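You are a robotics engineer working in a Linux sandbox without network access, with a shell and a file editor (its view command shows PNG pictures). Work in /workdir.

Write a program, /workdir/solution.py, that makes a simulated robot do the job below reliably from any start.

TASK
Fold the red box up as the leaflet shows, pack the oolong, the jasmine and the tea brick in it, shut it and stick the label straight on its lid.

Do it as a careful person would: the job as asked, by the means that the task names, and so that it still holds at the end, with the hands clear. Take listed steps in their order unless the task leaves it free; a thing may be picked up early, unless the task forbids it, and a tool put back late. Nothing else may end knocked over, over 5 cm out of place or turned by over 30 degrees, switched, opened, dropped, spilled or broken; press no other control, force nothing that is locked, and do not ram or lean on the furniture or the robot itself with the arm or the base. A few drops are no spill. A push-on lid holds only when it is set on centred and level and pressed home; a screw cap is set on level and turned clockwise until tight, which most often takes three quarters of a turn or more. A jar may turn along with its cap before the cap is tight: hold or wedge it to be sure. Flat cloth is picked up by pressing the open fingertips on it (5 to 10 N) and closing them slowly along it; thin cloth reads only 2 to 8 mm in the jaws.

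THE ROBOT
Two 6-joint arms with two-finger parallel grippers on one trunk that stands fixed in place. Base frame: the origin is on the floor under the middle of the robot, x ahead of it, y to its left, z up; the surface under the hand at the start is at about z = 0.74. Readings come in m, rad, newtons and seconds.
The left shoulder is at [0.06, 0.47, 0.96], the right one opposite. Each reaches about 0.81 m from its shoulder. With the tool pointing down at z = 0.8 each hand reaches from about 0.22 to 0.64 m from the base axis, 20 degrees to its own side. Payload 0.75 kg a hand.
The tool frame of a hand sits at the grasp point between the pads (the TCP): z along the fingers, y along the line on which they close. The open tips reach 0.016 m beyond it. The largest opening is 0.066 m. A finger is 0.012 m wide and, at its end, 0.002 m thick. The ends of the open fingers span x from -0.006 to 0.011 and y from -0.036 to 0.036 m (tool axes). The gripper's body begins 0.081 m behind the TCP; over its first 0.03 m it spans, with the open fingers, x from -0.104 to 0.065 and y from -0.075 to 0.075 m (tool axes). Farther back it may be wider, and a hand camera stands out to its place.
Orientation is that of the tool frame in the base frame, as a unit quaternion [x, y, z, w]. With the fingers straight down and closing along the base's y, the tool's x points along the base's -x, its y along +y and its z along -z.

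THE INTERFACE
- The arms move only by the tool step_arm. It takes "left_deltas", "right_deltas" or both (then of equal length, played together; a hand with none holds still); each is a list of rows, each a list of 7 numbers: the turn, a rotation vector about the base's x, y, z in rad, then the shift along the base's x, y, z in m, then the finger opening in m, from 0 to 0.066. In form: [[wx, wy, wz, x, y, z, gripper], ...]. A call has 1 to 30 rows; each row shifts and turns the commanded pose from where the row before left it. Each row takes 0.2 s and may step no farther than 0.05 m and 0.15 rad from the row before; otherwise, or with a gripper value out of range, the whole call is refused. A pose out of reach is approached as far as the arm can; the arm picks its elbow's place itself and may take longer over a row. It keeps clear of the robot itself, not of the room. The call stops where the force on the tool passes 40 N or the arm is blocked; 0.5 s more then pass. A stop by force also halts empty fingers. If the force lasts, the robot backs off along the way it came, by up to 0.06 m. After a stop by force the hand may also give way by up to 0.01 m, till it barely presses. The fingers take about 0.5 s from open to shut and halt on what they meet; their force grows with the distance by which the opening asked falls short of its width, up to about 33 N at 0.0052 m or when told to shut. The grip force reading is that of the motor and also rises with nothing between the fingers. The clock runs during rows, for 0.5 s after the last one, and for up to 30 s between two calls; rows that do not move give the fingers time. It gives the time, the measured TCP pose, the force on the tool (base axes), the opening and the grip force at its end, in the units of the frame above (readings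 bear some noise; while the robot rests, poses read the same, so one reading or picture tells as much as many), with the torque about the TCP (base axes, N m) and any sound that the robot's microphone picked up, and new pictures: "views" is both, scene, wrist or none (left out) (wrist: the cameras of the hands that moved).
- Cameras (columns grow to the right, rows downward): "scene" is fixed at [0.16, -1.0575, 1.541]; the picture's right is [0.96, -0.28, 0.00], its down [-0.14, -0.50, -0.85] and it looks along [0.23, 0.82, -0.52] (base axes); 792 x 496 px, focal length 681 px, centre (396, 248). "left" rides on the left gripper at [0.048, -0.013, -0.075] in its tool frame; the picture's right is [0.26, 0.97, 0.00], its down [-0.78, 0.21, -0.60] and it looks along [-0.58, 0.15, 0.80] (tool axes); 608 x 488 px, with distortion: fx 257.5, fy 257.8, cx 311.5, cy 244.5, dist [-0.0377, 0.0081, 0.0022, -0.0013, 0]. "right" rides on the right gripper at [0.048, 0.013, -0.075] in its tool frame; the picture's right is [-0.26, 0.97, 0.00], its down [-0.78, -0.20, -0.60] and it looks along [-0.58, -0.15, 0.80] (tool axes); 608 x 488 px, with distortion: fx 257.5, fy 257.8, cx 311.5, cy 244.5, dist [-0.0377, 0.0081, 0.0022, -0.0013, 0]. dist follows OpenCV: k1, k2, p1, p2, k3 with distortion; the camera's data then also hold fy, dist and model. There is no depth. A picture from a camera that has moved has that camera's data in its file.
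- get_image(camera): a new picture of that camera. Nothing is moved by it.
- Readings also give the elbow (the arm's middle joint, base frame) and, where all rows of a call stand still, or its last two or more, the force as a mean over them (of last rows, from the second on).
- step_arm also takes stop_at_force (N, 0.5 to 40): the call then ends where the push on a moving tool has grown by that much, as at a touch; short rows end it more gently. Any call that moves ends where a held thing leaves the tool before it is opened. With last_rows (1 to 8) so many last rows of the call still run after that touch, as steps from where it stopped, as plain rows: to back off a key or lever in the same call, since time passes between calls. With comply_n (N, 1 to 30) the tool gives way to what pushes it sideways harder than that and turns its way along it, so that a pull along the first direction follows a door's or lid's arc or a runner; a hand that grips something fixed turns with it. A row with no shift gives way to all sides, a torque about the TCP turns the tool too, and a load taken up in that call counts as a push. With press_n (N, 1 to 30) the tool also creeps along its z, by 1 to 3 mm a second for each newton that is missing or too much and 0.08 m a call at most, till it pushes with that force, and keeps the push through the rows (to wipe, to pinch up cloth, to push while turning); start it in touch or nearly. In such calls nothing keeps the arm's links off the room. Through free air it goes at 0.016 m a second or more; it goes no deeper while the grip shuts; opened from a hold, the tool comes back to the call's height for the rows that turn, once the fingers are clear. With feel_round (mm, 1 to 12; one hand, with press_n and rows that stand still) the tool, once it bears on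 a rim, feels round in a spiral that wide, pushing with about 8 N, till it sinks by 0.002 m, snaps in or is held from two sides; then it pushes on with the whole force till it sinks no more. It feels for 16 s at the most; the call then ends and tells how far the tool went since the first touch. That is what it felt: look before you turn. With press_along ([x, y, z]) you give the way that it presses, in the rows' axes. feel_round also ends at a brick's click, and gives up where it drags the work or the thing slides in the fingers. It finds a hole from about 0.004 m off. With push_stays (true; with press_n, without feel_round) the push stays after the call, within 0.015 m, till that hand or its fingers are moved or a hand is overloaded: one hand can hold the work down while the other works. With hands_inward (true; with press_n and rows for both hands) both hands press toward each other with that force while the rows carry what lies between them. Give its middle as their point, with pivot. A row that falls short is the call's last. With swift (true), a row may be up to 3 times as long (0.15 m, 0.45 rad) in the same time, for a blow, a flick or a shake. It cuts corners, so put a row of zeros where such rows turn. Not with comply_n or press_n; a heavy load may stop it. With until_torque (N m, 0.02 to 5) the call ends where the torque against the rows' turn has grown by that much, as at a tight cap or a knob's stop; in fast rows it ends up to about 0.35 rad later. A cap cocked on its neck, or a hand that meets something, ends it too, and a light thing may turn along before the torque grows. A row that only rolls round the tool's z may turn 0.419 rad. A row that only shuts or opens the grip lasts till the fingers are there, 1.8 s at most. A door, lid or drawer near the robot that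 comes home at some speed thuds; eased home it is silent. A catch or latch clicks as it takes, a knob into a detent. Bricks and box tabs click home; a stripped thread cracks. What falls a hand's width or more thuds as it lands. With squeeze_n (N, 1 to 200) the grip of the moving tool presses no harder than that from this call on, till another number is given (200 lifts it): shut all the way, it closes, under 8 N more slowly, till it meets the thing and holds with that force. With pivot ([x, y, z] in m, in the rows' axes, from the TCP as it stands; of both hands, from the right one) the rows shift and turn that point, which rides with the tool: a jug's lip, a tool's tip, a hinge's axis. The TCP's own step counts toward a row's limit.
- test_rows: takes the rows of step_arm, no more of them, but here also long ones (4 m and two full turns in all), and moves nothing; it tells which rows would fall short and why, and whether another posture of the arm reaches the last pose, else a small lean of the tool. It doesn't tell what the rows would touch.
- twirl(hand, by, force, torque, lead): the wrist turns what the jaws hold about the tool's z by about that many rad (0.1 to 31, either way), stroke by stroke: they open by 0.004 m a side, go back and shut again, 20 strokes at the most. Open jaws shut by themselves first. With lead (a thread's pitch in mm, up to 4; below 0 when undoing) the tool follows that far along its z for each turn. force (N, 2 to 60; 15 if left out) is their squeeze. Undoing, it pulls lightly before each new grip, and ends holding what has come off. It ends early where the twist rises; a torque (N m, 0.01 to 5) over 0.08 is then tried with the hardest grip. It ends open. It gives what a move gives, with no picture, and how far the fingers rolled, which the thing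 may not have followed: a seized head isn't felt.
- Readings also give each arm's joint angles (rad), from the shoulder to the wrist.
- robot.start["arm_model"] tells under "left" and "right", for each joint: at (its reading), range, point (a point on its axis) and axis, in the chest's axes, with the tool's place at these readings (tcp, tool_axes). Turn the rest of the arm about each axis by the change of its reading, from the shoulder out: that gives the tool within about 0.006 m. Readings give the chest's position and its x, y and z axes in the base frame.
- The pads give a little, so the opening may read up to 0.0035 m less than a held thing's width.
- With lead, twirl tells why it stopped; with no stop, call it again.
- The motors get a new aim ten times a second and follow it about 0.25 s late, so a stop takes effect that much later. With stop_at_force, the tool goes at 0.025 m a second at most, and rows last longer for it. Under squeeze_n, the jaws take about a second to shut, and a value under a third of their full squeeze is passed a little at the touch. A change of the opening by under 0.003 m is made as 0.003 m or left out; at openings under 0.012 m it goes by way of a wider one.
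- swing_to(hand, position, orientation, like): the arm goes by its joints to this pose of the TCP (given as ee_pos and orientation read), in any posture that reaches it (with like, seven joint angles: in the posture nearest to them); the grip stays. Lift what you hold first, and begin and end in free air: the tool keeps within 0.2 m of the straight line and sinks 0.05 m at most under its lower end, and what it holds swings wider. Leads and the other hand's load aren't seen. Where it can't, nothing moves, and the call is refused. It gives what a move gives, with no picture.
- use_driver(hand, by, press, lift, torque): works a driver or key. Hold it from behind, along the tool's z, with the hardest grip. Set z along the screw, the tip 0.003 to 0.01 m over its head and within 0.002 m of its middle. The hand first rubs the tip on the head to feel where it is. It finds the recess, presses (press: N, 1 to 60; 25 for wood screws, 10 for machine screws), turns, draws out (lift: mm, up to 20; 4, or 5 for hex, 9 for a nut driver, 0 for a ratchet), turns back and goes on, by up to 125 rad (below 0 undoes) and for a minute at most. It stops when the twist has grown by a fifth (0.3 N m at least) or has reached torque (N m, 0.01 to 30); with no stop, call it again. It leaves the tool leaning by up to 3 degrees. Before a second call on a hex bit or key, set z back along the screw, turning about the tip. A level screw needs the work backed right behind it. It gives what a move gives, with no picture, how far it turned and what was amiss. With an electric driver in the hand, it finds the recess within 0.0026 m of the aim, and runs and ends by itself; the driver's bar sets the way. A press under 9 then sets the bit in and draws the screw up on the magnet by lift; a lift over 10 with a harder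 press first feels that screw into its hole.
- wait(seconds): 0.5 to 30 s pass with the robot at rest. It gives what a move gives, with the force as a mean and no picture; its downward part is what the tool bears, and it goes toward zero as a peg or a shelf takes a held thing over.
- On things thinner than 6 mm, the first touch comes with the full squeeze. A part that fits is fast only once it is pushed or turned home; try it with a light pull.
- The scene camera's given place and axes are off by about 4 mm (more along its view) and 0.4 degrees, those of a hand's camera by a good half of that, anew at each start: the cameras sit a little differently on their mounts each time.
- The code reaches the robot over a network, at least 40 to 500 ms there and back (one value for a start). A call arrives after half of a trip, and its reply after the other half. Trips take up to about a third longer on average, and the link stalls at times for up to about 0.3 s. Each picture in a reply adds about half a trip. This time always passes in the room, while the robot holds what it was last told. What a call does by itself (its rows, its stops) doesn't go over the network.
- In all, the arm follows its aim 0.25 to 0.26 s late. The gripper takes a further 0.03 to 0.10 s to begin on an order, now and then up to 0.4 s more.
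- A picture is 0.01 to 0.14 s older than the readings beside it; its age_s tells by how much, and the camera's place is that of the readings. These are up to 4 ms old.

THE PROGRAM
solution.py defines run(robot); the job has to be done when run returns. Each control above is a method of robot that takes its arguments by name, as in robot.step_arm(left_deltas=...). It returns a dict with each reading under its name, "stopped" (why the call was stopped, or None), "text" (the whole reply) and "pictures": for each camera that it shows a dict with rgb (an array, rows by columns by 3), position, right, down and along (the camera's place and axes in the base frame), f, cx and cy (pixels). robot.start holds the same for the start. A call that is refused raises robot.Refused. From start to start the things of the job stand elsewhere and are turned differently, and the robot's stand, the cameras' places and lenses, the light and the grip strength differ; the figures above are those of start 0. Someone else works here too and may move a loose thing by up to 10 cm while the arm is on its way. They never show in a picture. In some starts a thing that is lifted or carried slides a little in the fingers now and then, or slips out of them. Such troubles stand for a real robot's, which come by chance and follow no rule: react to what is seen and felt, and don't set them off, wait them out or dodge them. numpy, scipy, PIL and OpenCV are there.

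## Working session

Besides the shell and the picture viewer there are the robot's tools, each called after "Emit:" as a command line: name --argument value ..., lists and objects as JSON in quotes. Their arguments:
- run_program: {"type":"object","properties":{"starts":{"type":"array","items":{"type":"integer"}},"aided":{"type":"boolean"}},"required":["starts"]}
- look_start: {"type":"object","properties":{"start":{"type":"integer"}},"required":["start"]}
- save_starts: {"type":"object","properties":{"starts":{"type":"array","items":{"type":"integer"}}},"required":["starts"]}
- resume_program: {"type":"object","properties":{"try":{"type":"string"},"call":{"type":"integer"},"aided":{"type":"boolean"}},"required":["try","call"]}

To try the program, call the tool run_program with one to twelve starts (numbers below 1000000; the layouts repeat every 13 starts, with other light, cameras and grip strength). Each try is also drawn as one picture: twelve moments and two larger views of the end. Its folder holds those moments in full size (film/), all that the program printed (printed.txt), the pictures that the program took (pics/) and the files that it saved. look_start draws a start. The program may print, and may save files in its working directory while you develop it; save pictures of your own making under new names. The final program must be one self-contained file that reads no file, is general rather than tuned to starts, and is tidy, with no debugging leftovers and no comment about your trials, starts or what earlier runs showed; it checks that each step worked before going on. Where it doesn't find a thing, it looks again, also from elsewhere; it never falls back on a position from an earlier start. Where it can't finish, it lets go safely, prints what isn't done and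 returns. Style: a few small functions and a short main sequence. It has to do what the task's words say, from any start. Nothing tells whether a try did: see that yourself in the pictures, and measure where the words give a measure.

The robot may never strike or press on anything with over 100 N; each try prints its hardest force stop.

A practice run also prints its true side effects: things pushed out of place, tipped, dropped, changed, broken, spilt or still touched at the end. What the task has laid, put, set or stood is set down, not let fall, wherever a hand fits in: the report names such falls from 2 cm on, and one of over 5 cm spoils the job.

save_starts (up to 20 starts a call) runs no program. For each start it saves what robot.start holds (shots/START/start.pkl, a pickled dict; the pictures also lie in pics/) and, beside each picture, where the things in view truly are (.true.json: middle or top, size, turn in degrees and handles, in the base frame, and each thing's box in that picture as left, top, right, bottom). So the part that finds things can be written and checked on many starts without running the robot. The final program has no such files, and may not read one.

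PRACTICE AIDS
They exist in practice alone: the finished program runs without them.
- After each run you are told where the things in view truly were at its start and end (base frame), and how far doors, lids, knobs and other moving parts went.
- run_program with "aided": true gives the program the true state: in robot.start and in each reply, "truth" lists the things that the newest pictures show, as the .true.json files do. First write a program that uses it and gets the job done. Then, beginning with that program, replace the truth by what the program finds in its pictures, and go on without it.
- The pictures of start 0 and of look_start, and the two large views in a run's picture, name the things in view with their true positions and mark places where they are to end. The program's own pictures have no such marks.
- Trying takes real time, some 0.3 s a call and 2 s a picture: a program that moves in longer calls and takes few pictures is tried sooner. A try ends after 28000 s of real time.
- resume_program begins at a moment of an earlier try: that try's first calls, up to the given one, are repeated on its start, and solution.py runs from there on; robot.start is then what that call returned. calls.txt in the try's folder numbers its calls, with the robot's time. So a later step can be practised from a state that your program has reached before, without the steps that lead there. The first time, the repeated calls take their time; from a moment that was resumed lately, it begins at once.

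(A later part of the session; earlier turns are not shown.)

```bash
cd /workdir; cat job.py
```

```text
# ---------------------------------------------------------------- folding
def own(a,name): return name+a.name[0].upper()
def mark(g,tag,*arms): pass
def attempt(g,action):
    """Do something; if it goes wrong, let go with both hands."""
    try: action()
    except Failed:
        for a in g.arms: back_off(g,a)
def insist(g,what,action,done,tries=3):
    """Try an action until done says that it has worked."""
    for _ in range(tries):
        attempt(g,action)
        if done(): return
    raise Failed(what)
def pinch(g,a,pose):
    g.move({a:pose},free=False,hold=2,squeeze_n=200)
    if not .001<a.width<.0045: raise Failed('the card is not between the fingers')
def lever_up(g,arms,name,edge,skew,span=56,angle=42):
    """Pin the card with one finger and roll the panel up by its edge with the other."""
    heel=np.array(edge)-(span,0); roll={a:-3.5 for a in arms}; wide=span+4; tight=(span-8)/1000
    def pose(turn,width,**k): return {a:crease_pose(a,heel,(1,0,0),(0,-1,0),skew,roll[a]+turn,width,**k) for a in arms}
    def path(way,**k): g.move({a:[w[a] for w in way] for a in arms},free=False,**k)
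    if misplaced(g,.02,7): place_blank(g)
    for a in arms: travel(g,a,pose(0,wide,lift=60)[a],[pose(k,wide)[a] for k in (0,angle)])
    see(g,*arms)
    g.move(pose(0,wide,lift=22),step=.015); see(g,*arms)
    g.move(pose(0,wide,lift=8),step=.004)
    for a in arms: g.settle(a)
    g.move(pose(0,wide,lift=1,push=11),free=False)
    for _ in range(9):
        outer=[a for a in arms if a.torque@np.cross(UP,a.dir(1,0,0))<.25]
        if not outer: break
        for a in outer: roll[a]+=.6
        g.move(pose(0,wide,lift=1,push=11),free=False)
    path([pose(k,span,lift=1,push=11,grip=tight) for k in (0,0,0,0,0,.5,1,2,4)],squeeze_n=6)
    path([pose(angle,span-3,lift=1,push=11,grip=tight)],turn=.06,squeeze_n=7,hold=3); g.dwell(6); mark(g,'levered',*arms)
    path([pose(angle*.6,span-2,lift=1,push=8,grip=tight)],turn=.1)
    path([pose(angle*.6,wide,lift=k) for k in (2,6,30)],step=.012,squeeze_n=200)
    g.move(pose(0,wide,lift=60),step=.02,turn=.14)
    g.ang.update({own(a,name):15 for a in arms})
CREASES={'inner':((201,-25),14),'fear':((138.5,-71),12),'bear':((138.5,71),22)}
def crease(g,arms,name):
    """Bend a flat panel so that it stands off the table far enough for a finger."""
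    def flat(): return [a for a in arms if g.ang.get(own(a,name),0)<12]
    def done(): return min(stand_back(g,**{own(a,name):10 for a in arms}))>=12
    if flat(): insist(g,'a flap does not come up off the table',lambda:lever_up(g,flat(),name,*CREASES[name]),done,4)
def crease_flaps(g):
    crease(g,g.arms,'inner'); crease(g,[g.left],'fear'); crease(g,[g.left],'bear')
def hold(g,a,u,v,lean):
    travel(g,a,hold_pose(a,u,v,lean,90),[hold_pose(a,u,v,lean)]); see(g,a)
    g.move({a:hold_pose(a,u,v,lean,8)},step=.015); g.move({a:hold_pose(a,u,v,lean,0,11)},free=False)
def let_go(g,a):
    p,R=a.tip(a.aim); g.move({a:[(p+UP*.002,R),(p+UP*.09,R)]},free=False,step=.02); rest(g,a)
def wall_names(a,v): return ('back',own(a,'bear')) if v>0 else ('front',own(a,'fear'))
def lift_wall(g,v):
    """Take a long wall by its ear and bend it part of the way up."""
    a,b=g.arms; name,ear=wall_names(a,v); top=64 if v>0 else 54
    crease(g,[a],ear[:-1])
    if misplaced(g,.025,8): place_blank(g)
    hold(g,b,-5,10*v,(-25,20,0))
    def beside(out,up): return shifted(low_pose(a,v,0,.044),a.dir(1,0,0)*out+UP*up)
    travel(g,a,beside(.035,.04),[low_pose(a,v,w,0) for w in (0,30,top)]); see(g,a,**{ear:4})
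    g.move({a:beside(.028,.012)},step=.012); see(g,a,**{ear:4})
    g.move({a:beside(.026,.002)},step=.008); g.settle(a); g.move({a:beside(.002,.001)},free=False,step=.008); pinch(g,a,low_pose(a,v,0,0))
    g.move({a:[low_pose(a,v,w,0) for w in np.linspace(0,top,5)]},free=False,turn=.08); g.dwell(6); mark(g,'lifted',b)
    g.move({a:low_pose(a,v,top*.62,0)},free=False,turn=.08)
    g.move({a:low_pose(a,v,top*.62,.04)},free=False,hold=1); g.move({a:low_pose(a,v,top*.62,.04,55)},step=.015)
    g.ang[name]=top*.5; g.ang[ear]=24; let_go(g,b)
def turn_wall(g,v):
    """Take the half raised wall by its ear and bend it far over, so that it springs back to upright."""
    a,b=g.arms; name,ear=wall_names(a,v); first=np.clip(g.ang[name]+22,50,90); way=[w for w,_ in OVER if w>first+8]
    if misplaced(g,.04,15): place_blank(g)
    hold(g,b,*((-5,10,(-25,20,0)) if v>0 else (0,-5,(-40,19,128))))
    travel(g,a,high_pose(a,v,first+6,.056,55),[high_pose(a,v,w,0) for w in way]); see(g,a,**{name:4,ear:4})
    g.move({a:high_pose(a,v,first,.056,20)},step=.012); see(g,a,**{name:4,ear:4})
    g.move({a:high_pose(a,v,first,.056)},step=.008); pinch(g,a,high_pose(a,v,first+6,0))
    g.ang[name]=first+6; let_go(g,b)
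    g.move({a:[high_pose(a,v,w,0,push=4) for w in way]},free=False,turn=.09); g.dwell(25); mark(g,'over',b)
    g.move({a:[high_pose(a,v,w,0) for w,_ in OVER[:1:-1]]},free=False,turn=.12)
    g.move({a:high_pose(a,v,90,.05)},free=False,hold=1); g.move({a:high_pose(a,v,90,.05,60)},step=.015)
    g.ang[name]=80; g.ang[ear]=0
def raise_walls(g):
    for action,v,least in ((lift_wall,-1,16),(lift_wall,1,16),(turn_wall,1,68),(turn_wall,-1,68)):
        name,ear=wall_names(g.left,v)
        insist(g,f'the {name} wall does not come up',lambda:action(g,v),lambda:stand_back(g,**{name:10,ear:6})[0]>least)
    g.goal=work_place(g,.062)
def sweep(g,a,poses,limit=6):
    """Push along the poses with as much force as it takes to keep up with them."""
    force=0
    for p,R,grip,n in poses:
        g.move({a:(p,R,grip,n*force)},free=False,step=.012)
        J=levers(a.side,a.q)@n
        force=float(np.clip(force-a.error()@n/(J@(J/STIFF)),0,limit))
def push_round(g,a,poses,name,**free):
    """Push a flap far round with closed fingertips, so that it springs back to a right angle."""
    first=poses(-31)[0]; arc=poses(0,25,50,75,95,115,132,146,146)
    travel(g,a,backed(first,.055),[first,*arc])
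    if free: see(g,a,**free)
    g.move({a:first[:3]},step=.012); sweep(g,a,arc); g.dwell(8); mark(g,name,a)
    way=[p[:3] for p in poses(130,110,90,70,55)]
    g.move({a:way+[backed(way[-1],.06)]},free=False,step=.012); g.ang[name]=82
def loose(g,*walls): return {} if g.locked else dict.fromkeys(walls,5)
def hold_rim(g,a):
    """Take the front wall between the pads, set it upright and by it draw the box to the work place."""
    travel(g,a,rim_pose(a,g.ang['front'],.04,55),[rim_pose(a,90,0)]); see(g,a,**loose(g,'front')); wall=g.ang['front']
    g.move({a:rim_pose(a,wall,.04)},step=.012); g.settle(a); pinch(g,a,rim_pose(a,wall,0))
    g.x[36:]=g.goal; g.ang['front']=90; g.loosen(.004,.03)
    g.move({a:rim_pose(a,90,0,2)},free=False,step=.01,turn=.05); g.settle(a); g.move({a:rim_pose(a,90,0,0,5)},free=False); mark(g,'rim')
def release_rim(g,a):
    g.move({a:[rim_pose(a,90,0),rim_pose(a,86,.036),rim_pose(a,86,.036)]},free=False); g.move({a:rim_pose(a,86,.036,55)},step=.015)
def centre_box(g):
    """Bring the open box back to the middle of both hands' reach if it has strayed."""
    def draw(): hold_rim(g,g.left); release_rim(g,g.left)
    def done(): stand_back(g,**loose(g,'front','back')); return not misplaced(g,.012,4)
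    if misplaced(g,.012,4): insist(g,'the box does not slide back',draw,done)
def fold_ear_pair(g,a):
    b=g.other(a); hold_rim(g,b)
    for v in (1,-1):
        wall,ear=wall_names(a,v)
        if g.ang.get(ear,0)<68: push_round(g,a,lambda *angles:ear_poses(a,v,angles,EAR_LEAN[v]),ear,**{ear:5,wall:3})
    release_rim(g,b)
def fold_ears(g):
    for a in g.arms:
        free={own(a,'bear'):12,own(a,'fear'):12,'back':6,'front':6}
        insist(g,'an ear does not fold in',lambda:fold_ear_pair(g,a),lambda:min(stand_back(g,**free)[:2])>=68)
def hold_lid(g,a):
    """Take the lid by its edge, set it upright and press the box on the table."""
    travel(g,a,lid_pose(a,g.ang['back'],.05,75),[lid_pose(a,90,0)]); see(g,a,**loose(g,'back')); wall=g.ang['back']+g.ang.get('lid',0)*.4
    g.move({a:lid_pose(a,wall,.05)},step=.015); g.settle(a); pinch(g,a,lid_pose(a,wall,0))
    g.move({a:[lid_pose(a,wall,0,push=2),lid_pose(a,90,0,push=4)]},free=False,step=.008); g.ang.update(back=90,lid=0); g.loosen(.003,.02)
def release_lid(g,a):
    g.move({a:[lid_pose(a,90,0),lid_pose(a,90,.05),lid_pose(a,90,.05)]},free=False); g.move({a:lid_pose(a,90,.05,80)},step=.015)
def side_names(a): return [own(a,n) for n in ('outer','top','inner')]
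def raise_side(g,a):
    """Catch the creased inner wall and by it bend the outer wall up."""
    names=side_names(a); catch=[side_pose(a,u,z,6,w,1) for u,z,w in CATCH]; up=[side_grip(a,*k) for k in RAISE]
    travel(g,a,raised(catch[0],.05),catch+up); see(g,a,**{names[2]:4})
    g.move({a:raised(catch[0],.006)},step=.012); g.settle(a)
    g.move({a:catch},step=.005,free=False); pinch(g,a,up[0])
    g.move({a:up[1:]},free=False,step=.01); g.dwell(6); mark(g,'raised',a)
    back=side_grip(a,58,3,24); g.move({a:[side_grip(a,72,4,18),back]},free=False,step=.012)
    g.move({a:opened(back,.05)},free=False,hold=1); g.move({a:raised(opened(back,.05),.045)})
    g.ang.update(zip(names,(50,3,25)))
def fork_side(g,a):
    """Push the side wall upright with one finger and roll its top over with the other."""
    see(g,a,**dict(zip(side_names(a),(4,4,6)))); way=[fork_pose(a,*k) for k in FORK]
    travel(g,a,raised(backed(way[0],.008),.02),way); g.move({a:way[0]}); g.settle(a)
    g.move({a:way[1:]},free=False,step=.008)
    g.move({a:[fork_pose(a,94,28,push=(-1,0,-2)),fork_pose(a,94,23,push=(-1,0,-3))]},free=False,step=.004); mark(g,'fork',a)
    g.ang.update(zip(side_names(a),(90,25,85)))
def latch_side(g,a):
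    """The other hand eases the inner wall upright; then the ridge is pressed down, which sinks the tab into its slot."""
    b=g.other(a); presses=[fork_pose(a,94,20,push=(-1,0,-down)) for down in (3,6,9,12,15)]
    eased=fork_pose(a,94,g.local(a.tip()[0])[2]-13,push=(-1,0,0)); away=[fork_pose(a,96,34),fork_pose(a,102,38),fork_pose(a,150,55)]
    way=[poke_pose(b,*k) for k in POKE]; travel(g,b,raised(way[0],.03),way); see(g,b)
    way=[poke_pose(b,*k) for k in POKE]; unloaded=b.width; u=POKE[-1][0]; g.clicked=False
    g.move({b:way[:3]},free=False,step=.007); g.move({a:eased},free=False,step=.003); g.move({b:way[3:]},free=False,step=.005); mark(g,'bent',b)
    for reach in (82,85,88,91):
        while u<reach and b.width>unloaded-.0018:
            u+=3; g.move({b:poke_pose(b,u,17+(u-66)/5,2)},free=False,step=.002); mark(g,'poke',b)
        for press in presses:
            home=g.clicked; g.move({a:press},free=False,step=.003,hold=1); mark(g,'down',b)
            if home: break
        if g.clicked: break
        g.move({a:eased},free=False,step=.003); mark(g,'eased',b)
    g.move({a:presses[0]},free=False,step=.003); g.move({b:poke_pose(b,58,19)},free=False,step=.006); mark(g,'back',b)
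    g.move({a:away},free=False,step=.01); g.move({b:poke_pose(b,45,100)},free=False,step=.015)
    g.ang.update(zip(side_names(a),(75,70,75)))
LATCHED=(89.5,93,86)
def side_latched(g,a):
    """Look down on a side wall and see which fits it best: latched, rolled but loose, or only raised."""
    names=side_names(a); free=dict(zip(names,(8,14,14))); stand_back(g,**free,**loose(g,'front','back'))
    travel(g,a,a.pose((105,-60,130),*att(-90,2,0),OPEN)); views=[g.look(b) for b in g.arms]; rest(g,a)
    def score(angles): g.ang.update(zip(names,angles)); return g.search(views,g.x[36:],free,.008)[0]
    g.ang.update(zip(names,max((LATCHED,(52,48,55),(48,3,25)),key=score))); fit(g,views,**free)
    return g.ang[names[0]]>80
def fold_side(g,a):
    b=g.other(a); centre_box(g); hold_lid(g,b)
    if g.ang.get(own(a,'outer'),0)<30: raise_side(g,a)
    fork_side(g,a); release_lid(g,b); latch_side(g,a)
def fold_sides(g):
    for a in g.arms[::-1]:
        insist(g,f'the {a.name} wall does not latch',lambda:fold_side(g,a),lambda:side_latched(g,a),4)
        g.ang.update(zip(side_names(a),LATCHED),front=90,back=90); g.locked=True
    centre_box(g)
# ---------------------------------------------------------------- shutting
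def fold_flap(g,a,name):
    panel,point,leans=('tuck',(25,236),TUCK_LEAN) if name=='tuck' else ('wingR',(115,166),WING_LEAN)
    if g.ang.get(name,0)<60: push_round(g,a,lambda *angles:flap_poses(a,panel,point,angles,leans),name)
def push_flaps(g):
    L,R=g.arms
    hold_lid(g,R); fold_flap(g,L,'wingL'); fold_flap(g,L,'tuck')
    travel(g,L,tuck_grip(L,80,.05,55),[tuck_grip(L,80,0)]); see(g,L,tuck=8); tuck=g.ang['tuck']
    g.move({L:tuck_grip(L,tuck,.05)},step=.012); pinch(g,L,tuck_grip(L,tuck,0)); release_lid(g,R)
    fold_flap(g,R,'wingR'); rest(g,R)
    g.move({L:[tuck_grip(L,tuck,.05)]*2},free=False); g.move({L:tuck_grip(L,tuck,.05,60)})
def fold_flaps(g):
    insist(g,'a flap of the lid does not fold in',lambda:push_flaps(g),lambda:min(stand_back(g,tuck=12,wingL=12,wingR=12,lid=6)[:3])>=60,4)
def crease_lid(g):
    """Pinch both wings flat, so that they stay in, and by them fold the lid most of the way down and back."""
    lid=g.ang.get('lid',0)
    def both(*k,**kw): return {a:corner_pose(a,*k,**kw) for a in g.arms}
    def pinched(lid,push=0.): return {a:(p[0],p[1],0.,p[3]) for a,p in both(lid,11.5,26,push=push).items()}
    for a in g.arms: travel(g,a,corner_pose(a,lid,45,away=50),[corner_pose(a,k,10,22) for k in (0,35,70)])
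    g.move(both(lid,45),step=.012)
    for a in g.arms: g.settle(a)
    g.move(both(lid,19,29),free=False,step=.005)
    g.move(pinched(lid),free=False,hold=6,squeeze_n=8.5); mark(g,'pinched')
    g.move(pinched(lid,2.5),free=False); g.move(pinched(25,2.5),free=False,step=.008)
    g.move({a:[pinched(k)[a] for k in (48,72)] for a in g.arms},free=False,step=.008); mark(g,'72',g.left)
    g.move({a:[pinched(k)[a] for k in (50,31)] for a in g.arms},free=False,step=.008)
    g.move({a:[corner_pose(a,31,22,28),corner_pose(a,30,44,38),corner_pose(a,28,48,38,away=60)] for a in g.arms},free=False,step=.01,squeeze_n=200)
    g.ang.update(lid=30,wingL=94,wingR=94)
def tuck_in(g):
    """With the other hand behind the box, bend the tuck flap in, lead it behind the front wall and press the lid down."""
    L,R=g.arms; lid=g.ang['lid']
    def go(*way,**k): g.move({L:[edge_pose(L,*w) for w in way]},free=False,step=.005,**k)
    travel(g,R,raised(stop_pose(R,12),.04),[stop_pose(R)]); g.move({R:[stop_pose(R,10),stop_pose(R)]},step=.01); g.settle(R)
    travel(g,L,edge_pose(L,lid,40,50,45),[edge_pose(L,*k) for k in ((lid,120,30),(63,120,31),(75,107,55),(90,20,62))])
    g.move({L:edge_pose(L,lid,40,50)},step=.012); g.settle(L)
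    go((lid+3,122,30),hold=1); go((max(lid+4,56),122,30),(63,120,31)); mark(g,'entry',R)
    go((69,115,44),(75,107,55),hold=1); mark(g,'in',R); go((76,70,60),(77,40,62),(90,20,62))
    go((91,20,62,0,12),hold=2); mark(g,'pressed',R); go((90,20,62))
    g.move({L:edge_pose(L,90,20,62,away=60),R:[stop_pose(R,10),raised(stop_pose(R,12),.05)]},free=False)
    g.ang.update(lid=80,tuck=90,wingL=90,wingR=90)
def shut_lid(g):
    insist(g,'the lid does not bend',lambda:crease_lid(g),lambda:stand_back(g,lid=12,tuck=6,wingL=6,wingR=6)[0]>18)
    insist(g,'the lid does not stay shut',lambda:tuck_in(g),lambda:stand_back(g,lid=20)[0]>76)
    g.ang['lid']=90
# ---------------------------------------------------------------- labelling
LABEL_PLACE=np.array([22.,0.,0.])
def label_error(g,view,z,pitch):
    """How far the label lies from its place on the lid, in mm and degrees; None if it is not there."""
    g.loosen(.003,.02); g.track(view); plan=plan_grid(LABEL_PLACE[:2],(65,50),1); R,t=g.box()
    points=np.dstack([plan,z-plan[...,1]*np.tan(np.radians(pitch))])@R.T/1000+t
    white=cv2.morphologyEx((sample(view.shades['pale'],view.project(points))>.6).astype(np.uint8),cv2.MORPH_OPEN,np.ones((2,2)))
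    outline=max(cv2.findContours(white,cv2.RETR_EXTERNAL,cv2.CHAIN_APPROX_NONE)[0],key=cv2.contourArea,default=None)
    if outline is None or cv2.contourArea(cv2.convexHull(outline))<1900: return None
    corners=cv2.boxPoints(cv2.minAreaRect(outline))[:,::-1]; du,dv=max(np.diff(corners,axis=0),key=np.linalg.norm)
    return np.r_[corners.mean(0)-(65.5,50.5),np.degrees(wrap(2*np.arctan2(dv,du))/2)]
def take_label(g,a):
    """Pinch the label's free edge, peel it off the feeder and bring it over the lid."""
    travel(g,a,finger_pose(a,g.things['label'][:2]+unit(homeward(a,g.things['label']))[:2]*.03,.22))
    if look_again(g,'label',[g.look(a)],.04) is None: seek(g,a,'label')
    place=g.things['label']; lid=np.r_[g.at(*LABEL_PLACE)[:2],g.x[38]]
    def poses(pitch): return [label_pose(place,.076,pitch,.03,.04),label_pose(place,.076,pitch,.03),label_pose(place,.08,pitch,0,.012),label_pose(place,.095,pitch,0,.05),label_pose(lid,.11,32,0)]
    way=poses(max((16,24,32),key=lambda pitch:min(merit(a,poses(pitch),np.zeros((0,3)),.03),14)-pitch/10))
    travel(g,a,way[0],way[1:]); g.move({a:way[1]},step=.008); g.settle(a)
    g.move({a:opened(way[1],0)},free=False,hold=3,squeeze_n=200); mark(g,'label shut',a)
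    g.move({a:way[2]},free=False,step=.003); g.move({a:way[3]},free=False,step=.008)
    del g.fixed['label']; g.move({a:way[4]},step=.03)
def aim_label(g,a):
    """Hold the label square over its place, as the other hand's camera sees it; returns the hand's aim."""
    b=g.other(a); aim=LABEL_PLACE.copy(); travel(g,b,press_pose(b,10,10,130,grip=OPEN))
    for _ in range(4):
        place=np.r_[g.at(*aim[:2])[:2],g.x[38]+np.radians(aim[2])]
        g.move({a:label_pose(place,.087,32,0)},step=.01); g.settle(a); mark(g,'label over',b)
        error=label_error(g,g.look(b),g.local(a.tip()[0])[2]-13,33)
        if error is None or np.abs(error).max()<1.5: break
        aim-=error
    return None if error is None else place
def lay_label(g,a,place):
    """Lay the label down and let go of it while the other hand pins it."""
    b=g.other(a); g.move({a:label_pose(place,.064,32,0)},step=.003,free=False); mark(g,'label laid',b)
    g.move({b:press_pose(b,-18,12,64)},step=.012); g.move({b:press_pose(b,-18,12,54,6)},step=.004,free=False)
    g.move({a:label_pose(place,.067,32,.008)},free=False,hold=3)
    out=shifted(label_pose(place,.066,32,.008),a.dir(0,-1,0)*.014)
    g.move({a:out},step=.002,free=False); g.move({a:raised(out,.06)},step=.008,free=False); rest(g,a); mark(g,'label free',a)
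    g.move({b:press_pose(b,-18,12,55)},free=False); g.move({b:press_pose(b,-18,12,64)},free=False)
def dab_label(g,a):
    """Press the label on, from its middle outward."""
    for du,v in ((0,0),(0,-17),(28,-17),(28,0),(28,16),(0,16),(-28,16),(-28,0),(-28,-17)):
        u=-LABEL_PLACE[0]-du
        g.move({a:[press_pose(a,u,v,64),press_pose(a,u,v,55)]},free=False,step=.008)
        g.move({a:press_pose(a,u,v,54,6)},free=False,hold=1); g.move({a:[press_pose(a,u,v,55),press_pose(a,u,v,64)]},free=False)
    g.move({a:press_pose(a,10,10,130,grip=OPEN)},free=False)
def stick_label(g):
    b,a=g.arms
    for _ in range(3):
        take_label(g,a); place=aim_label(g,a)
        if place is not None: break
        rest(g,a,b)
    else: raise Failed('the label does not come off the feeder')
    lay_label(g,a,place); dab_label(g,b); error=label_error(g,g.look(b),51.5,0); lid=stand_back(g,lid=8)[0]
    if error is None or np.abs(error).max()>9: raise Failed('the label is not straight in its place')
    if lid<80: raise Failed('the lid has come open')
STEPS=(('finding the things',survey),('placing the blank',place_blank),('creasing the flaps',crease_flaps),('raising the long walls',raise_walls),
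       ('folding the ears in',fold_ears),('rolling the side walls in',fold_sides),('packing the tea',pack_tea),('folding the flaps of the lid',fold_flaps),
       ('shutting the lid',shut_lid),('sticking the label on',stick_label))
```

```bash
cd /workdir; cat geo.py scan.py shift.py carry.py
```

```text
def crease_pose(a,heel,out,cam,skew,angle,width,lift=0.,grip=None,push=0.):
    """One fingertip at heel, the other one width away on a panel that has risen by angle."""
    out,cam=np.array(out,float),np.array(cam,float); c,s=cs(angle); ck,sk=cs(skew)
    span=out*c+UP*s; normal=UP*c-out*s
    point=np.array([*heel,2.6+lift])+span*width/2+normal*4.7*abs(sk)
    return a.pose(point,normal*ck+cam*sk,cam,width/1000 if grip is None else grip,(0,0,-push))
def astride(a,panel,ang,point,slant,cam,grip,away=0.,push=(0,0,0)):
    """The fingers on either face of a panel, the tips at point, the hand lying in its plane."""
    R,t=panel_poses(ang)[panel]; c,s=cs(slant); back=R@[c,s,0]
    return a.pose(R@[*point,0]+t*1000+UP*1.3+back*away,back,cam*(R@[-s,c,0]),grip,push)
def ear_pose(a,v,wall,ear,grip,away=0.,push=(0,0,0),slant=28,point=(112,78)):
    name,panel=('back','bearR') if v>0 else ('front','fearR')
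    return astride(a,panel,{name:wall,panel:ear},(point[0],v*point[1]),v*slant,-v,grip,away,push)
def att(az,tilt,roll):
    """A hand's back and camera directions: it leans by tilt toward az; at roll 0 the camera is on its low side."""
    M=rz(np.radians(az))@ry(np.radians(tilt))@rz(np.radians(roll))
    return M[:,2],M[:,0]
def hold_pose(a,u,v,lean,lift=0.,push=0.):
    return a.pose((u,v,5+lift),*att(*lean),.004,(0,0,-push))
def ear_point(v,ear,clear=5.5,r=33,z=18):
    c,s=cs(ear)
    return (90+r*c+clear*s,v*(54-r*s+clear*c),z)
def mix(a,b,f): return np.add(a,np.subtract(b,a)*np.clip(f,0,1))
def ear_poses(a,v,angles,P):
    out=[]
    for t in angles:
        c,s=cs(t)
        out.append(a.pose(ear_point(v,t,z=P[0]),*att(*mix(P[1:4],P[4:7],t/146)),0.,(-s,-v*c,0)))
    return out
def side_pose(a,u,z,tilt,width,tip=0):
    """Across the side wall, leaning outward by tilt; u and z place the outer fingertip if tip is 1."""
    c,s=cs(tilt); d=-tip*width/2
    return a.pose((u+c*d,-22,z-s*d),(s,-.1,c),(.1*s,1,.1*c),width/1000)
def side_grip(a,outer,top,inner,width=0,r=28):
    R,t=panel_poses({'outerR':outer,'topR':top,'innerR':inner})['innerR']; u,_,z=R[:,0]*(151+r)+t*1000
    return side_pose(a,u,z+1.3,90-outer-top-inner,width)
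CATCH=((208,6,46),(193,6,42),(186,13,36),(176,21,28),(164,27,18),(155,29,12))
RAISE=((0,0,84),(30,3,55),(60,5,30),(88,5,13))
EAR_LEAN={1:(20,-5,37,124,-8,42,82),-1:(22,10,35,60,10,40,78)}
def lid_pose(a,wall,grip,away=0.,push=0.): return astride(a,'lid',{'back':wall},(68,138),28,-1,grip,away,(0,0,-push))
def rim_pose(a,wall,grip,away=0.,push=0.): return astride(a,'front',{'front':wall},(55,-88),-90,1,grip,away,(0,0,-push))
def poke_pose(a,u,z,push=0.):
    """A fingertip inside the box at u and z, reaching across to the far side wall."""
    c,s=cs(45)
    return a.pose((3*c-u,-18,z-3*s),(s,0,c),(0,1,0),.006,(-push,0,0))
def fork_pose(a,u,z,lean=66,push=(0,0,0),width=44,roll=36):
    """From outside: the lower fingertip at u and z on the side wall, the upper finger over its ridge."""
    (c,s),(cr,sr)=cs(lean),cs(roll); low,v=np.array([c,0,-s]),np.array([0,1.,0])
    return a.pose(np.array([u,-20,z])-(cr*low-sr*v)*width/2,(s,0,c),cr*v+sr*low,width/1000,push)
FORK=((175,36),(150,36),(125,37),(105,38),(95,38))
POKE=((50,75),(50,40),(54,26),(60,19),(66,17))
def flap_poses(a,panel,point,angles,leans,ang={},clear=5.5):
    """Closed fingertips that push a flap round by its printed face; the hand's attitude goes through leans."""
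    out=[]; leans=np.array(leans,float)
    for t in angles:
        R,o=panel_poses({'back':90,**ang,panel:t})[panel]
        lean=[np.interp(t,np.linspace(0,146,len(leans)),k) for k in leans.T]
        out.append(a.pose(R@[*point,-clear]+o*1000+UP*1.3,*att(*lean),0.,R[:,2]))
    return out
WING_LEAN=((10,68,90),(-40,68,130))
TUCK_LEAN=((-55,19,45),(-95,37,160))
def tuck_grip(a,tuck,grip,away=0.):
    R,o=panel_poses({'back':90,'tuck':tuck})['tuck']; back=att(-62,62,0)[0]; back=unit(back-R[:,2]*(back@R[:,2])*.6)
    return a.pose(R@[25,230,0]+o*1000+UP*1.3+back*away,back,np.cross(back,-R[:,2]),grip)
def corner_pose(a,lid,width=28,steep=33,slant=15,away=0.,push=0.):
    """Astride a wing's crease: one fingertip on the lid, the other one on the wing."""
    R,o=panel_poses({'back':90,'lid':lid})['lid']; (c,s),(ck,sk)=cs(steep),cs(slant)
    back,across=R@[c*ck,sk,-s*ck],R@[s,0,c]
    return a.pose(R@[62,174,-1.3]+o*1000+UP*1.3+across*width/2+back*away,back,np.cross(across,back),width/1000,(0,0,-push))
def edge_pose(a,lid,tuck,steep,away=0.,push=0.,inset=26):
    """Astride the tuck flap's crease: one fingertip on the lid, the other one where it bends the flap to tuck."""
    R,o=panel_poses({'back':90,'lid':lid})['lid']; (c,s),(ct,st),(ck,sk)=cs(steep),cs(tuck),cs(np.interp(lid,(25,60),(24,10)))
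    width=min((1.3+inset*st-1.3*ct)/max(-cs(tuck+steep)[0],.1),62); back,across=R@[sk,c*ck,-s*ck],R@[0,s,c]
    return a.pose(R@[-12,202-inset,-1.3]+o*1000+UP*1.3+across*width/2+back*away,back,(1,0,0),width/1000,(0,0,-push))
def held_pose(xy,z,toward,grip,lean=20):
    """The grasp of a thing that stands at xy; the hand leans toward that bearing, its camera on top."""
    c,s=cs(lean); out=np.array([np.cos(toward),np.sin(toward),0]); back=UP*c+out*s
    return np.array([*xy[:2],TABLE+z])-out*s*.006,frame(-back,UP*s-out*c),grip
SLOTS={'oolong':(42,-15),'jasmine':(3,20),'tea brick':(-45,3)}
def stop_pose(a,gap=0.): return a.pose((12,56.5+gap,38),*att(*STOP),0.)
STOP=(26,49,91)
def label_pose(place,z,pitch,grip,away=0.,depth=.008):
    """Fingers over and under the near edge of a label that lies at place (x, y, turn)."""
    M=rz(place[2]); c,s=cs(pitch); ahead=M@[0,c,-s]
    return np.array([*place[:2],TABLE+z])+M@[0,depth-.023,0]-ahead*away,frame(ahead,M@[-1,0,0]),grip
def press_pose(a,u,v,z,push=0.,grip=0.): return a.pose((u,v,z),*att(*PRESS),grip,(0,0,-push))
PRESS=(18,30,170)
def shifted(pose,by): return (pose[0]+by,*pose[1:3])
def backed(pose,d): return shifted(pose,-pose[1][:,2]*d)
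def raised(pose,d): return shifted(pose,UP*d)
def opened(pose,grip): return (*pose[:2],grip)
def homeward(a,xy): return np.array([.06-xy[0],.47*a.side-xy[1],0])
def finger_pose(a,xy,z,grip=OPEN,push=(0,0,0)):
    """Fingertips over xy; the farther off it is, the more the hand leans toward its shoulder."""
    home=homeward(a,xy); lean=np.interp(np.linalg.norm(home),(.5,.6,.68,.72,.745),(12,22,36,46,54)); c,s=cs(lean)
    return np.array([*xy[:2],TABLE+z]),frame(-UP*c-unit(home)*s,mix((-1,0,0),unit(home),(lean-25)/20)),grip,np.array(push,float)
def gaze_pose(a,x,y,z,ahead,inward,roll): return np.array([x,y*a.side,z]),frame([ahead,-a.side*inward,-1],[-np.cos(roll),a.side*np.sin(roll),0]),OPEN
def low_pose(a,v,wall,grip,away=0.): return ear_pose(a,v,wall,46-wall/12,grip,away,slant=15 if v>0 else 6,point=(113,80))
OVER=((56,22),(75,13),(90,5),(105,-5),(120,-14),(135,-21),(149,-27))
def high_pose(a,v,wall,grip,away=0.,push=0.): return ear_pose(a,v,wall,np.interp(wall,*zip(*OVER)),grip,away,(0,0,-push),34 if v>0 else 27,(116,84))
# ---------------------------------------------------------------- looking round
LOOKOUTS=((.42,.14,.98,.35,.1,0),(.44,.36,.98,.35,0,0),(.27,.42,.98,-.1,0,0))
FURTHER=((.3,.2,1.,0,.2,1.),(.5,.25,1.02,.5,0,1.),(.35,.52,1.,.2,0,-.8))
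CLOSE_LOOKS=((-.1,.14,.92,0,.1,.3),(-.04,.13,.87,.2,.5,1.5),(-.15,.13,.87,.6,.1,.5),(0,.15,.87,-.3,.4,1.3),(-.06,.2,.87,.1,.9,2.2))
TOP=plan_grid((.5,0),(.32,.6),.004)
def block(place,lo,hi): return grid(lo,hi,.015)@rz(place[2]).T+[place[0],place[1],TABLE]
def note(g,name,place):
    """Remember where a thing stands, also as something to keep clear of."""
    g.things[name]=place; l,w,h=SIZE[name]
    g.fixed[name]=block(place,(-l/2,-w/2,h if name=='label' else h/2),(l/2,w/2,h))
    if name=='label': g.fixed['feeder']=block(place,(-.06,0,.03),(.06,.12,.08))
def tour(g,stations):
    views=[]
    for station in stations:
        g.move({a:gaze_pose(a,*station) for a in g.arms},step=.045,joint=True)
        views+=[g.look(a) for a in g.arms]
    return views+[g.look()]
def refresh(g,views):
    for v in views: v.p,v.R=g.camera(v,g.x)
    return views
def find_blank(g):
    """Find the flat box, and tune the arms' and cameras' places by its outline. Returns the views taken."""
    views=[g.look(a,g.robot.start['pictures'][a.name]) for a in g.arms]
    for v in views: g.fit_fingers(v)
    for stations in (LOOKOUTS,FURTHER):
        views+=tour(g,stations); score,box=spot_blank(refresh(g,views))
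        if score>.4: break
    else: raise Failed('no flat red box is in sight')
    g.x[36:]=box; g.P[36:,36:]=np.diag([.012,.012,.06])**2
    for v in views[::-1]: g.track(v)
    x,y=np.clip(centred(g.x[36:])[:2],(.37,-.04),(.45,.06))
    for dx,dy,*rest in CLOSE_LOOKS:
        g.move({a:gaze_pose(a,x+dx,a.side*y+dy,*rest) for a in g.arms},step=.04,joint=True)
        pair=[g.look(a) for a in g.arms]; views+=pair
        if g.match(pair,g.x[36:],{})<.6: fit(g,pair)
        else:
            for v in pair: g.track(v)
    return refresh(g,views)
def apart(g,name,plan):
    """Where in a plan the thing may be: clear of the others."""
    allowed=np.ones(plan.shape[:2],bool)
    for other,points in g.fixed.items():
        if other!=name and (other,name)!=('feeder','label'):
            allowed&=KDTree(points[:,:2]).query(plan,distance_upper_bound=.02)[0]>.012+.006*(other=='leaflet')
    return allowed
def find_thing(g,views,name):
    score,place=spot(views,name,TOP,apart(g,name,TOP))
    if score<(.55 if name=='label' else .33): return False
    place=spot_closely(views,name,place)[1]
    if name=='label':
        wood=mosaic(views,'wood',place[:2]+turned(grid((-.03,-.09),(.03,.09),.06),place[2]).reshape(3,-1,2))[0]
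        place[2]+=np.pi*(wood[:,0].mean()<wood[:,-1].mean())
    note(g,name,place)
    return True
def survey(g):
    views=find_blank(g); g.edge,g.free,foot=map_table(views)
    if len(foot): g.fixed['leaflet']=np.vstack([np.c_[foot[::3]+(back,0),np.full(len(foot[::3]),TABLE+z)] for back,z in [(z*.3,z) for z in np.arange(0,.3,.02)]+[(b,0) for b in np.arange(.1,.3,.02)]])
    for stations in ((),FURTHER):
        if stations: views+=tour(g,stations)
        missing=[name for name in ('label','oolong','tea brick','jasmine') if name not in g.things and not find_thing(g,views,name)]
        if not missing: break
    else: raise Failed('not found: '+', '.join(missing))
    g.goal=work_place(g); rest(g,*g.arms)
def rest(g,*arms):
    for a in arms:
        R=rz(g.goal[2]); back,camera=(R@(d*(-a.side,1,1)) for d in att(-20,4,5))
        travel(g,a,(np.r_[g.goal[:2],TABLE]+R@(-a.side*.185,-.045,.185),frame(-back,camera),OPEN))
def fit(g,views,**free):
    """Fit the box and the given folds to the views, searching farther afield if it is not where it was."""
    score,box,ang=g.search(views,g.x[36:],free,.016)
    if score<.5:
        around=sorted(g.x[36:]+grid((-.11,-.11,-.4),(.11,.11,.4),.03)[::9],key=lambda b:-g.match(views,b,g.ang))
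        found=max((g.search(views,b,free,.016) for b in around[:3]),key=lambda r:r[0])
        if found[0]>score+.1: score,box,ang=found
    if score<.3: raise Failed('the box is not to be seen')
    g.x[36:]=box; g.ang.update(ang); g.loosen(.004,.03)
    for v in views: g.track(v,{n:4 for n in free})
    return score
def locate(g,*arms,**free): return fit(g,[g.look(a) for a in arms or g.arms],**free)
def stand_back(g,**free):
    """Take both hands away, find the box anew and measure the given folds."""
    rest(g,*g.arms); locate(g,**free)
    return [g.ang[name] for name in free]
def see(g,*arms,**free):
    """Refine the box's place and the given folds from close by; fails if the box has been moved."""
    views=[g.look(a) for a in arms]; g.loosen(.005,.02)
    if g.match(views,g.x[36:],g.ang)<.55:
        was=g.x[36:38].copy(); fit(g,views,**free)
        if np.linalg.norm(g.x[36:38]-was)>.02: raise Failed('the box has moved')
    else:
        for v in views: g.track(v,free)
    return g.match(refresh(g,views),g.x[36:],g.ang)
# ---------------------------------------------------------------- sliding the box
PIVOT=np.array([0,.04])
OUTLINE=np.vstack(list(CORNERS.values()))-PIVOT
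WORK_ZONE=np.vstack([grid((-.345,-.065),(.345,.065),.02),grid((-.28,-.135),(.28,.145),.02),grid((-.14,.14),(.14,.25),.02)])
SOLID=np.array([p for _,_,_,poly in PANELS.values() for p in grid((-200,-100),(200,250),6) if cv2.pointPolygonTest(np.float32(poly),tuple(p),True)>15])/1000-PIVOT
def centred(box): return np.r_[box[:2]+turned(PIVOT,box[2]),box[2]]
def footprint(state): return state[:2]+turned(OUTLINE,state[2])
def room_map(g):
    """How far each place on the table is from what must not be pushed."""
    points=np.vstack([p[:,:2] for name,p in g.fixed.items() if name not in SIZE])
    return np.minimum(KDTree(points).query(PLAN)[0],PLAN[...,0]-.16).astype(np.float32)
def clearance(room,states): return sample(room,(np.array([footprint(s) for s in states])-PLAN[0,0])[...,::-1]/CELL).min(1)
def work_place(g,margin=.08):
    """Where both hands reach all of the box, with its front on the table and room for the lid and the hands."""
    room=room_map(g); feeder=g.fixed['feeder']
    def cost(box):
        x,y,_=box; beside=np.abs(feeder[np.abs(feeder[:,0]-x)<.08,1]-y).min(initial=1)
        return (abs(x-.368)+abs(y-.032-.5*(x-.368))+10*max(0,g.edge+margin-x)+2*max(0,.33-beside)
                +10*max(0,.015-clearance(room,[centred(box)])[0]))
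    return min(grid((.345,.02,-1.645),(.42,.056,-1.645),.005),key=cost)
def between(a,b): return np.linspace(a,b,int(np.linalg.norm(b[:2]-a[:2])/.012+abs(b[2]-a[2])/.1)+2)
def slide_plan(g):
    """Places of the blank's middle, with its turn, by way of which it gets to the work place untouched."""
    room=room_map(g); start,goal=centred(g.x[36:]),centred(g.goal); short=wrap(goal[2]-start[2])
    want=min(.02,*clearance(room,[start,goal]))-.002; plans=[]
    for turn in (short,short-2*np.pi*np.sign(short))[:1+(abs(short)>1.5)]:
        end=np.r_[goal[:2],start[2]+turn]; plans.append([start,end])
        for via in grid((max(.38,g.edge+.09),-.04),(.47,.1),.02):
            plans+=[[start,*(np.r_[via,start[2]+f*turn] for f in shares),end] for shares in ((0,),(.25,),(.5,),(.75,),(1,),(0,1),(.2,.8))]
    def cost(knots):
        legs=np.abs(np.diff(knots,axis=0)); states=np.vstack([between(*leg) for leg in zip(knots,knots[1:])])
        return legs[:,:2].sum()+.1*np.ceil(legs[:,2]+.01).sum()+30*max(0,want-clearance(room,states).min())
    return min(plans,key=cost)
def pull_poses(a,track,z,grip): return [finger_pose(a,track[0],z+.07,grip),*(finger_pose(a,xy,z+.003,grip) for xy in track)]
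def pull(g,tracks,z,grip,push):
    """Press the fingertips on something of height z and take it along, each hand on its own track."""
    def pose(a,xy,lift,force=(0,0,0)): return finger_pose(a,xy,z+lift,grip,force)
    g.move({a:pose(a,track[0],.011) for a,track in tracks.items()},step=.015)
    g.move({a:pose(a,track[0],.003,-UP*push) for a,track in tracks.items()},free=False,hold=1)
    g.move({a:[pose(a,q,.003,push*np.r_[.35*unit(q-p+1e-9),-1]) for p,q in zip(track,track[1:])] for a,track in tracks.items()},free=False,hold=1)
    ends={a:a.tip()[0] for a in tracks}
    g.move({a:[pose(a,p,lift) for lift in (.005,.06)] for a,p in ends.items()},free=False,step=.012)
def slide_tracks(g,start,end):
    """For each hand the way of a place on the blank that is well away from its slits and edges."""
    spots=turned(SOLID,(start[2]+end[2])/2); near=np.clip(.47-max(start[0],end[0]),-.035,0); tracks={}
    for a in g.arms:
        spot=SOLID[np.linalg.norm(spots-(near,.1*a.side),axis=1).argmin()]
        tracks[a]=[s[:2]+turned(spot,s[2]) for s in between(start,end)]
    return tracks
def slide_blank(g,start,end):
    """One stroke with a fingertip of each hand on either side of the blank's middle."""
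    tracks=slide_tracks(g,start,end)
    for a,track in tracks.items():
        over,*way=pull_poses(a,track,.002,0); travel(g,a,over,way)
    locate(g)
    if np.linalg.norm(centred(g.x[36:])[:2]-start[:2])>.015: return
    pull(g,tracks,.002,0,8)
    g.x[36:]=*(end[:2]-turned(PIVOT,end[2])),wrap(end[2])
def misplaced(g,shift,turn):
    off=g.x[36:]-g.goal
    return np.linalg.norm(off[:2])>shift or abs(wrap(off[2]))>np.radians(turn)
def make_way(g):
    """Put aside the tea that stands where the box slides or the hands work; returns the way for the box."""
    for _ in range(4):
        knots=slide_plan(g)
        swept=np.vstack([footprint(s) for leg in zip(knots,knots[1:]) for s in between(*leg)])
        if not clear_away(g,np.vstack([swept,g.goal[:2]+turned(WORK_ZONE,g.goal[2])])): return knots
        stand_back(g)
    raise Failed('the tea cannot be got out of the way')
def place_blank(g):
    for stroke in range(14):
        start,end=make_way(g)[:2]
        if not misplaced(g,.008+.0007*stroke,3+.2*stroke): return
        attempt(g,lambda:slide_blank(g,start,start+(end-start)/np.ceil(abs(end[2]-start[2])+.01))); stand_back(g)
    raise Failed('the blank does not slide to where the hands can fold it')
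# ---------------------------------------------------------------- carrying the tea
def hand_for(g,name): return g.left if g.things[name][1]>-.15 else g.right
def grip_height(name): return .008 if name=='tea brick' else .022
def nearest(points,others): return KDTree(np.asarray(others)[:,:2]).query(np.asarray(points)[:,:2])[0]
def in_box(g,xy): return bool((np.abs(g.local(np.r_[xy[:2],0])[:2])<(68,36)).all())
def look_again(g,name,views,reach):
    """Find a thing near where it was; returns how far off it is, or None if it is not to be seen."""
    old=g.things[name]; plan=plan_grid(old[:2],(reach+.05,)*2,.003)
    score,place=spot(views,name,plan,apart(g,name,plan)&(np.abs(plan-old[:2]).max(2)<reach))
    if score<(.6 if name=='label' else .5 if name=='tea brick' else .27): return None
    place=spot_closely(views,name,place)[1]; place[2]=old[2]+wrap(2*(place[2]-old[2]))/2
    note(g,name,place)
    return np.linalg.norm(place[:2]-old[:2])
def seek(g,a,name):
    """Look for a thing from above its last place, then all over the table."""
    x=g.things[name]; xy=x[:2]+homeward(a,x)[:2]*max(0,1-.5/np.linalg.norm(homeward(a,x))); views=[]
    for d in (-.04,.04):
        travel(g,a,finger_pose(a,xy+(0,d),.22)); views.append(g.look(a))
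    if look_again(g,name,views,.14) is not None: return
    for b in g.arms: travel(g,b,gaze_pose(b,*LOOKOUTS[0]))
    for stations in (LOOKOUTS,FURTHER):
        views+=tour(g,stations)
        if find_thing(g,views,name): g.things[name][2]=x[2]+wrap(2*(g.things[name][2]-x[2]))/2; return
    raise Failed(f'the {name} is not to be found')
def come_over(g,a,name,poses,slack):
    """Bring the hand to the first pose, over a thing; says whether that is still where it was."""
    was=g.things[name]
    def stayed(): return np.linalg.norm((g.things[name]-was)*(1,1,.06*(name=='tea brick')))<slack
    travel(g,a,poses[0],poses[1:])
    if look_again(g,name,[g.look(a)],.05) is None:
        seek(g,a,name)
        if stayed(): travel(g,a,poses[0],poses[1:])
    return stayed()
def carry_poses(g,name,to,toward,bearing,lean,wide=False):
    """From over the thing to where it is set down; into the box by way of its side, if wide in a bow round its lid."""
    start=g.things[name]; z=grip_height(name); a=hand_for(g,name); inside=in_box(g,to)
    via=a.at(160,-35,0) if inside else to; track=[(start,toward),*[(a.at(280,-20,0),toward+wrap(bearing-toward)/3)]*wide,(via,bearing)]
    crowd=np.vstack([p for n,p in g.fixed.items() if n!=name])
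    passed=np.vstack([np.linspace(p[:2],q[:2],20) for (p,_),(q,_) in zip(track,track[1:])])
    lift=.014 if nearest(passed,crowd).min()>.055 else .046
    way=[(start,.055,toward,OPEN),(start,0,toward,OPEN),*((xy,lift,b,0) for xy,b in track)]
    way+=[(via,.067,bearing,0),(to,.067,bearing,0),(to,CARD-.001,bearing,0)] if inside else [(to,-.001,bearing,0)]
    return [held_pose(xy,z+up,b,grip,lean) for xy,up,b,grip in way]
def choose_grasp(g,name,to,bearings,leans):
    """The best margin for carrying a thing, and the bearings and lean of the hand that give it."""
    a=hand_for(g,name); points=np.vstack([box_points(g,g.ang),*(p for n,p in g.fixed.items() if n!=name)])
    towards=g.things[name][2]+np.radians(range(0,360,180 if name=='tea brick' else 20))
    def margin(poses,width): return min(merit(a,poses,points,width),25)
    grasps=[(margin(carry_poses(g,name,to,t,t,lean)[:2],OPEN),t,lean) for t in towards for lean in leans]
    grasps=sorted(grasps,key=lambda k:3*np.abs(wrap(k[1]-np.array(bearings))).min()-min(k[0],16))[:12]
    options=[(m,(t,b,lean,wide)) for m,t,lean in grasps for b in bearings for wide in {False,in_box(g,to)}]
    options=[(min(m,margin(carry_poses(g,name,to,*grasp),SIZE[name][1])),m,grasp) for m,grasp in options]
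    return max(options,key=lambda o:o[0]+.2*o[1]-abs(wrap(o[2][1]-o[2][0]))-o[2][3])[::2]
def carry(g,name,to,grasp):
    """Take a thing up and set it down at to. Returns False if it has moved or slipped, having found it anew."""
    a=hand_for(g,name); poses=carry_poses(g,name,to,*grasp); turn=g.things[name][2]
    if not come_over(g,a,name,poses,.02): return False
    poses=carry_poses(g,name,to,grasp[0]+(g.things[name][2]-turn)*(name=='tea brick'),*grasp[1:])
    try:
        g.move({a:poses[:2]},step=.012); g.settle(a)
        g.move({a:opened(poses[1],0)},free=False,hold=4,squeeze_n=25); a.load=.045
        for way,step in ((poses[2:3],.012),(poses[3:-1],.02),(poses[-1:],.01)):
            if not .017<a.width<.051: raise Failed(f'the {name} is not in the hand')
            g.move({a:way},free=False,step=step); g.things[name]=np.r_[a.tip()[0][:2],0]
    except Failed:
        back_off(g,a); seek(g,a,name)
        return False
    loose=opened(poses[-1],a.width+.008); a.load=0
    g.move({a:loose},free=False,hold=2,squeeze_n=200); g.move({a:raised(loose,.06)},step=.015)
    note(g,name,np.r_[to[:2],grasp[1]]); g.move({a:opened(raised(loose,.075),OPEN)})
    if look_again(g,name,[g.look(a)],.03) is None: seek(g,a,name)
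    return True
def back_off(g,a):
    """Stop pushing, let go and rise straight up."""
    p,R=a.tip(); a.load=0
    g.move({a:(p,R,min(a.width+.02,OPEN))},free=False,hold=3,squeeze_n=200)
    for up in (UP*.07-R[:,2]*.03,UP*.07,-R[:,2]*.07):
        if a.solve(p+up,R) is not None: return g.move({a:(p+up,R)},free=False,step=.015)
def parking(g,name,zone):
    """The nearest bare place within easy reach, out of the zone and away from all else."""
    a=hand_for(g,name); places=PLAN[::2,::2][cv2.erode(g.free.astype(np.uint8),np.ones((19,19)))[::2,::2]>0]
    reach=np.linalg.norm(places-(.06,.47*a.side),axis=1); crowd=np.vstack([p for n,p in g.fixed.items() if n!=name])
    margin=np.minimum.reduce([.14-np.abs(reach-.38),nearest(places,zone)-.022-np.hypot(*SIZE[name][:2])/2,nearest(places,crowd)-.06])
    if margin.max()<0: raise Failed(f'there is no room to put the {name} aside')
    return places[(np.linalg.norm(places-g.things[name][:2],axis=1)-20*np.minimum(margin,.02)).argmin()]
def fetch(g,name,zone):
    """Make a thing easier to grasp: move its neighbour away, or else draw it nearer under the fingertips."""
    a=hand_for(g,name); x=g.things[name]; home=unit(homeward(a,x))[:2]; along=turned((.02,0),x[2])*(name=='tea brick')
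    track=[x[:2]+along*np.sign(along@home)+home*d for d in np.arange(0,.13,.012)]
    for other in SLOTS:
        if other!=name and not packed(g,other) and nearest(track,g.fixed[other]).min()<.06: return park(g,other,np.vstack([zone,track]),False)
    if come_over(g,a,name,pull_poses(a,track,SIZE[name][2],.012),.012):
        pull(g,{a:track},SIZE[name][2],.012,5); note(g,name,np.r_[x[:2]+track[-1]-track[0],x[2]]); seek(g,a,name)
def park(g,name,zone,may_fetch=True):
    for _ in range(6):
        to=parking(g,name,zone); margin,grasp=choose_grasp(g,name,to,np.radians((30,60,90,120,210,240,270,300) if name=='tea brick' else range(0,360,45)),(0,20,35,45))
        if margin<2 and may_fetch: fetch(g,name,zone)
        elif carry(g,name,to,grasp): return
    raise Failed(f'the {name} cannot be put aside')
def clear_away(g,zone):
    """Put aside what stands in the zone; says whether anything did."""
    names=[name for name in SLOTS if nearest(g.fixed[name],zone).min()<.02]
    for name in sorted(names,key=lambda name:g.things[name][0]):
        if nearest(g.fixed[name],zone).min()<.02: park(g,name,zone)
    return bool(names)
def packed(g,name): return in_box(g,g.things[name])
def pack(g,name):
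    zone=g.x[36:38]+turned(grid((-.29,-.1),(.29,.2),.02),g.x[38])
    for _ in range(8):
        if packed(g,name): return
        a=hand_for(g,name); bearing=g.x[38]-np.pi/2; rest(g,g.other(a))
        travel(g,a,held_pose(g.at(*SLOTS[name]),.1,bearing,OPEN)); fit(g,[g.look(a)])
        to=g.at(*SLOTS[name]); margin,grasp=choose_grasp(g,name,to,[g.x[38]-np.pi/2],(20,28))
        if margin<2: park(g,name,zone)
        else: carry(g,name,to,grasp)
    raise Failed(f'the {name} does not go into the box')
def pack_tea(g):
    g.filled=True
    for name in SLOTS: pack(g,name)
    stand_back(g,lid=5)
```

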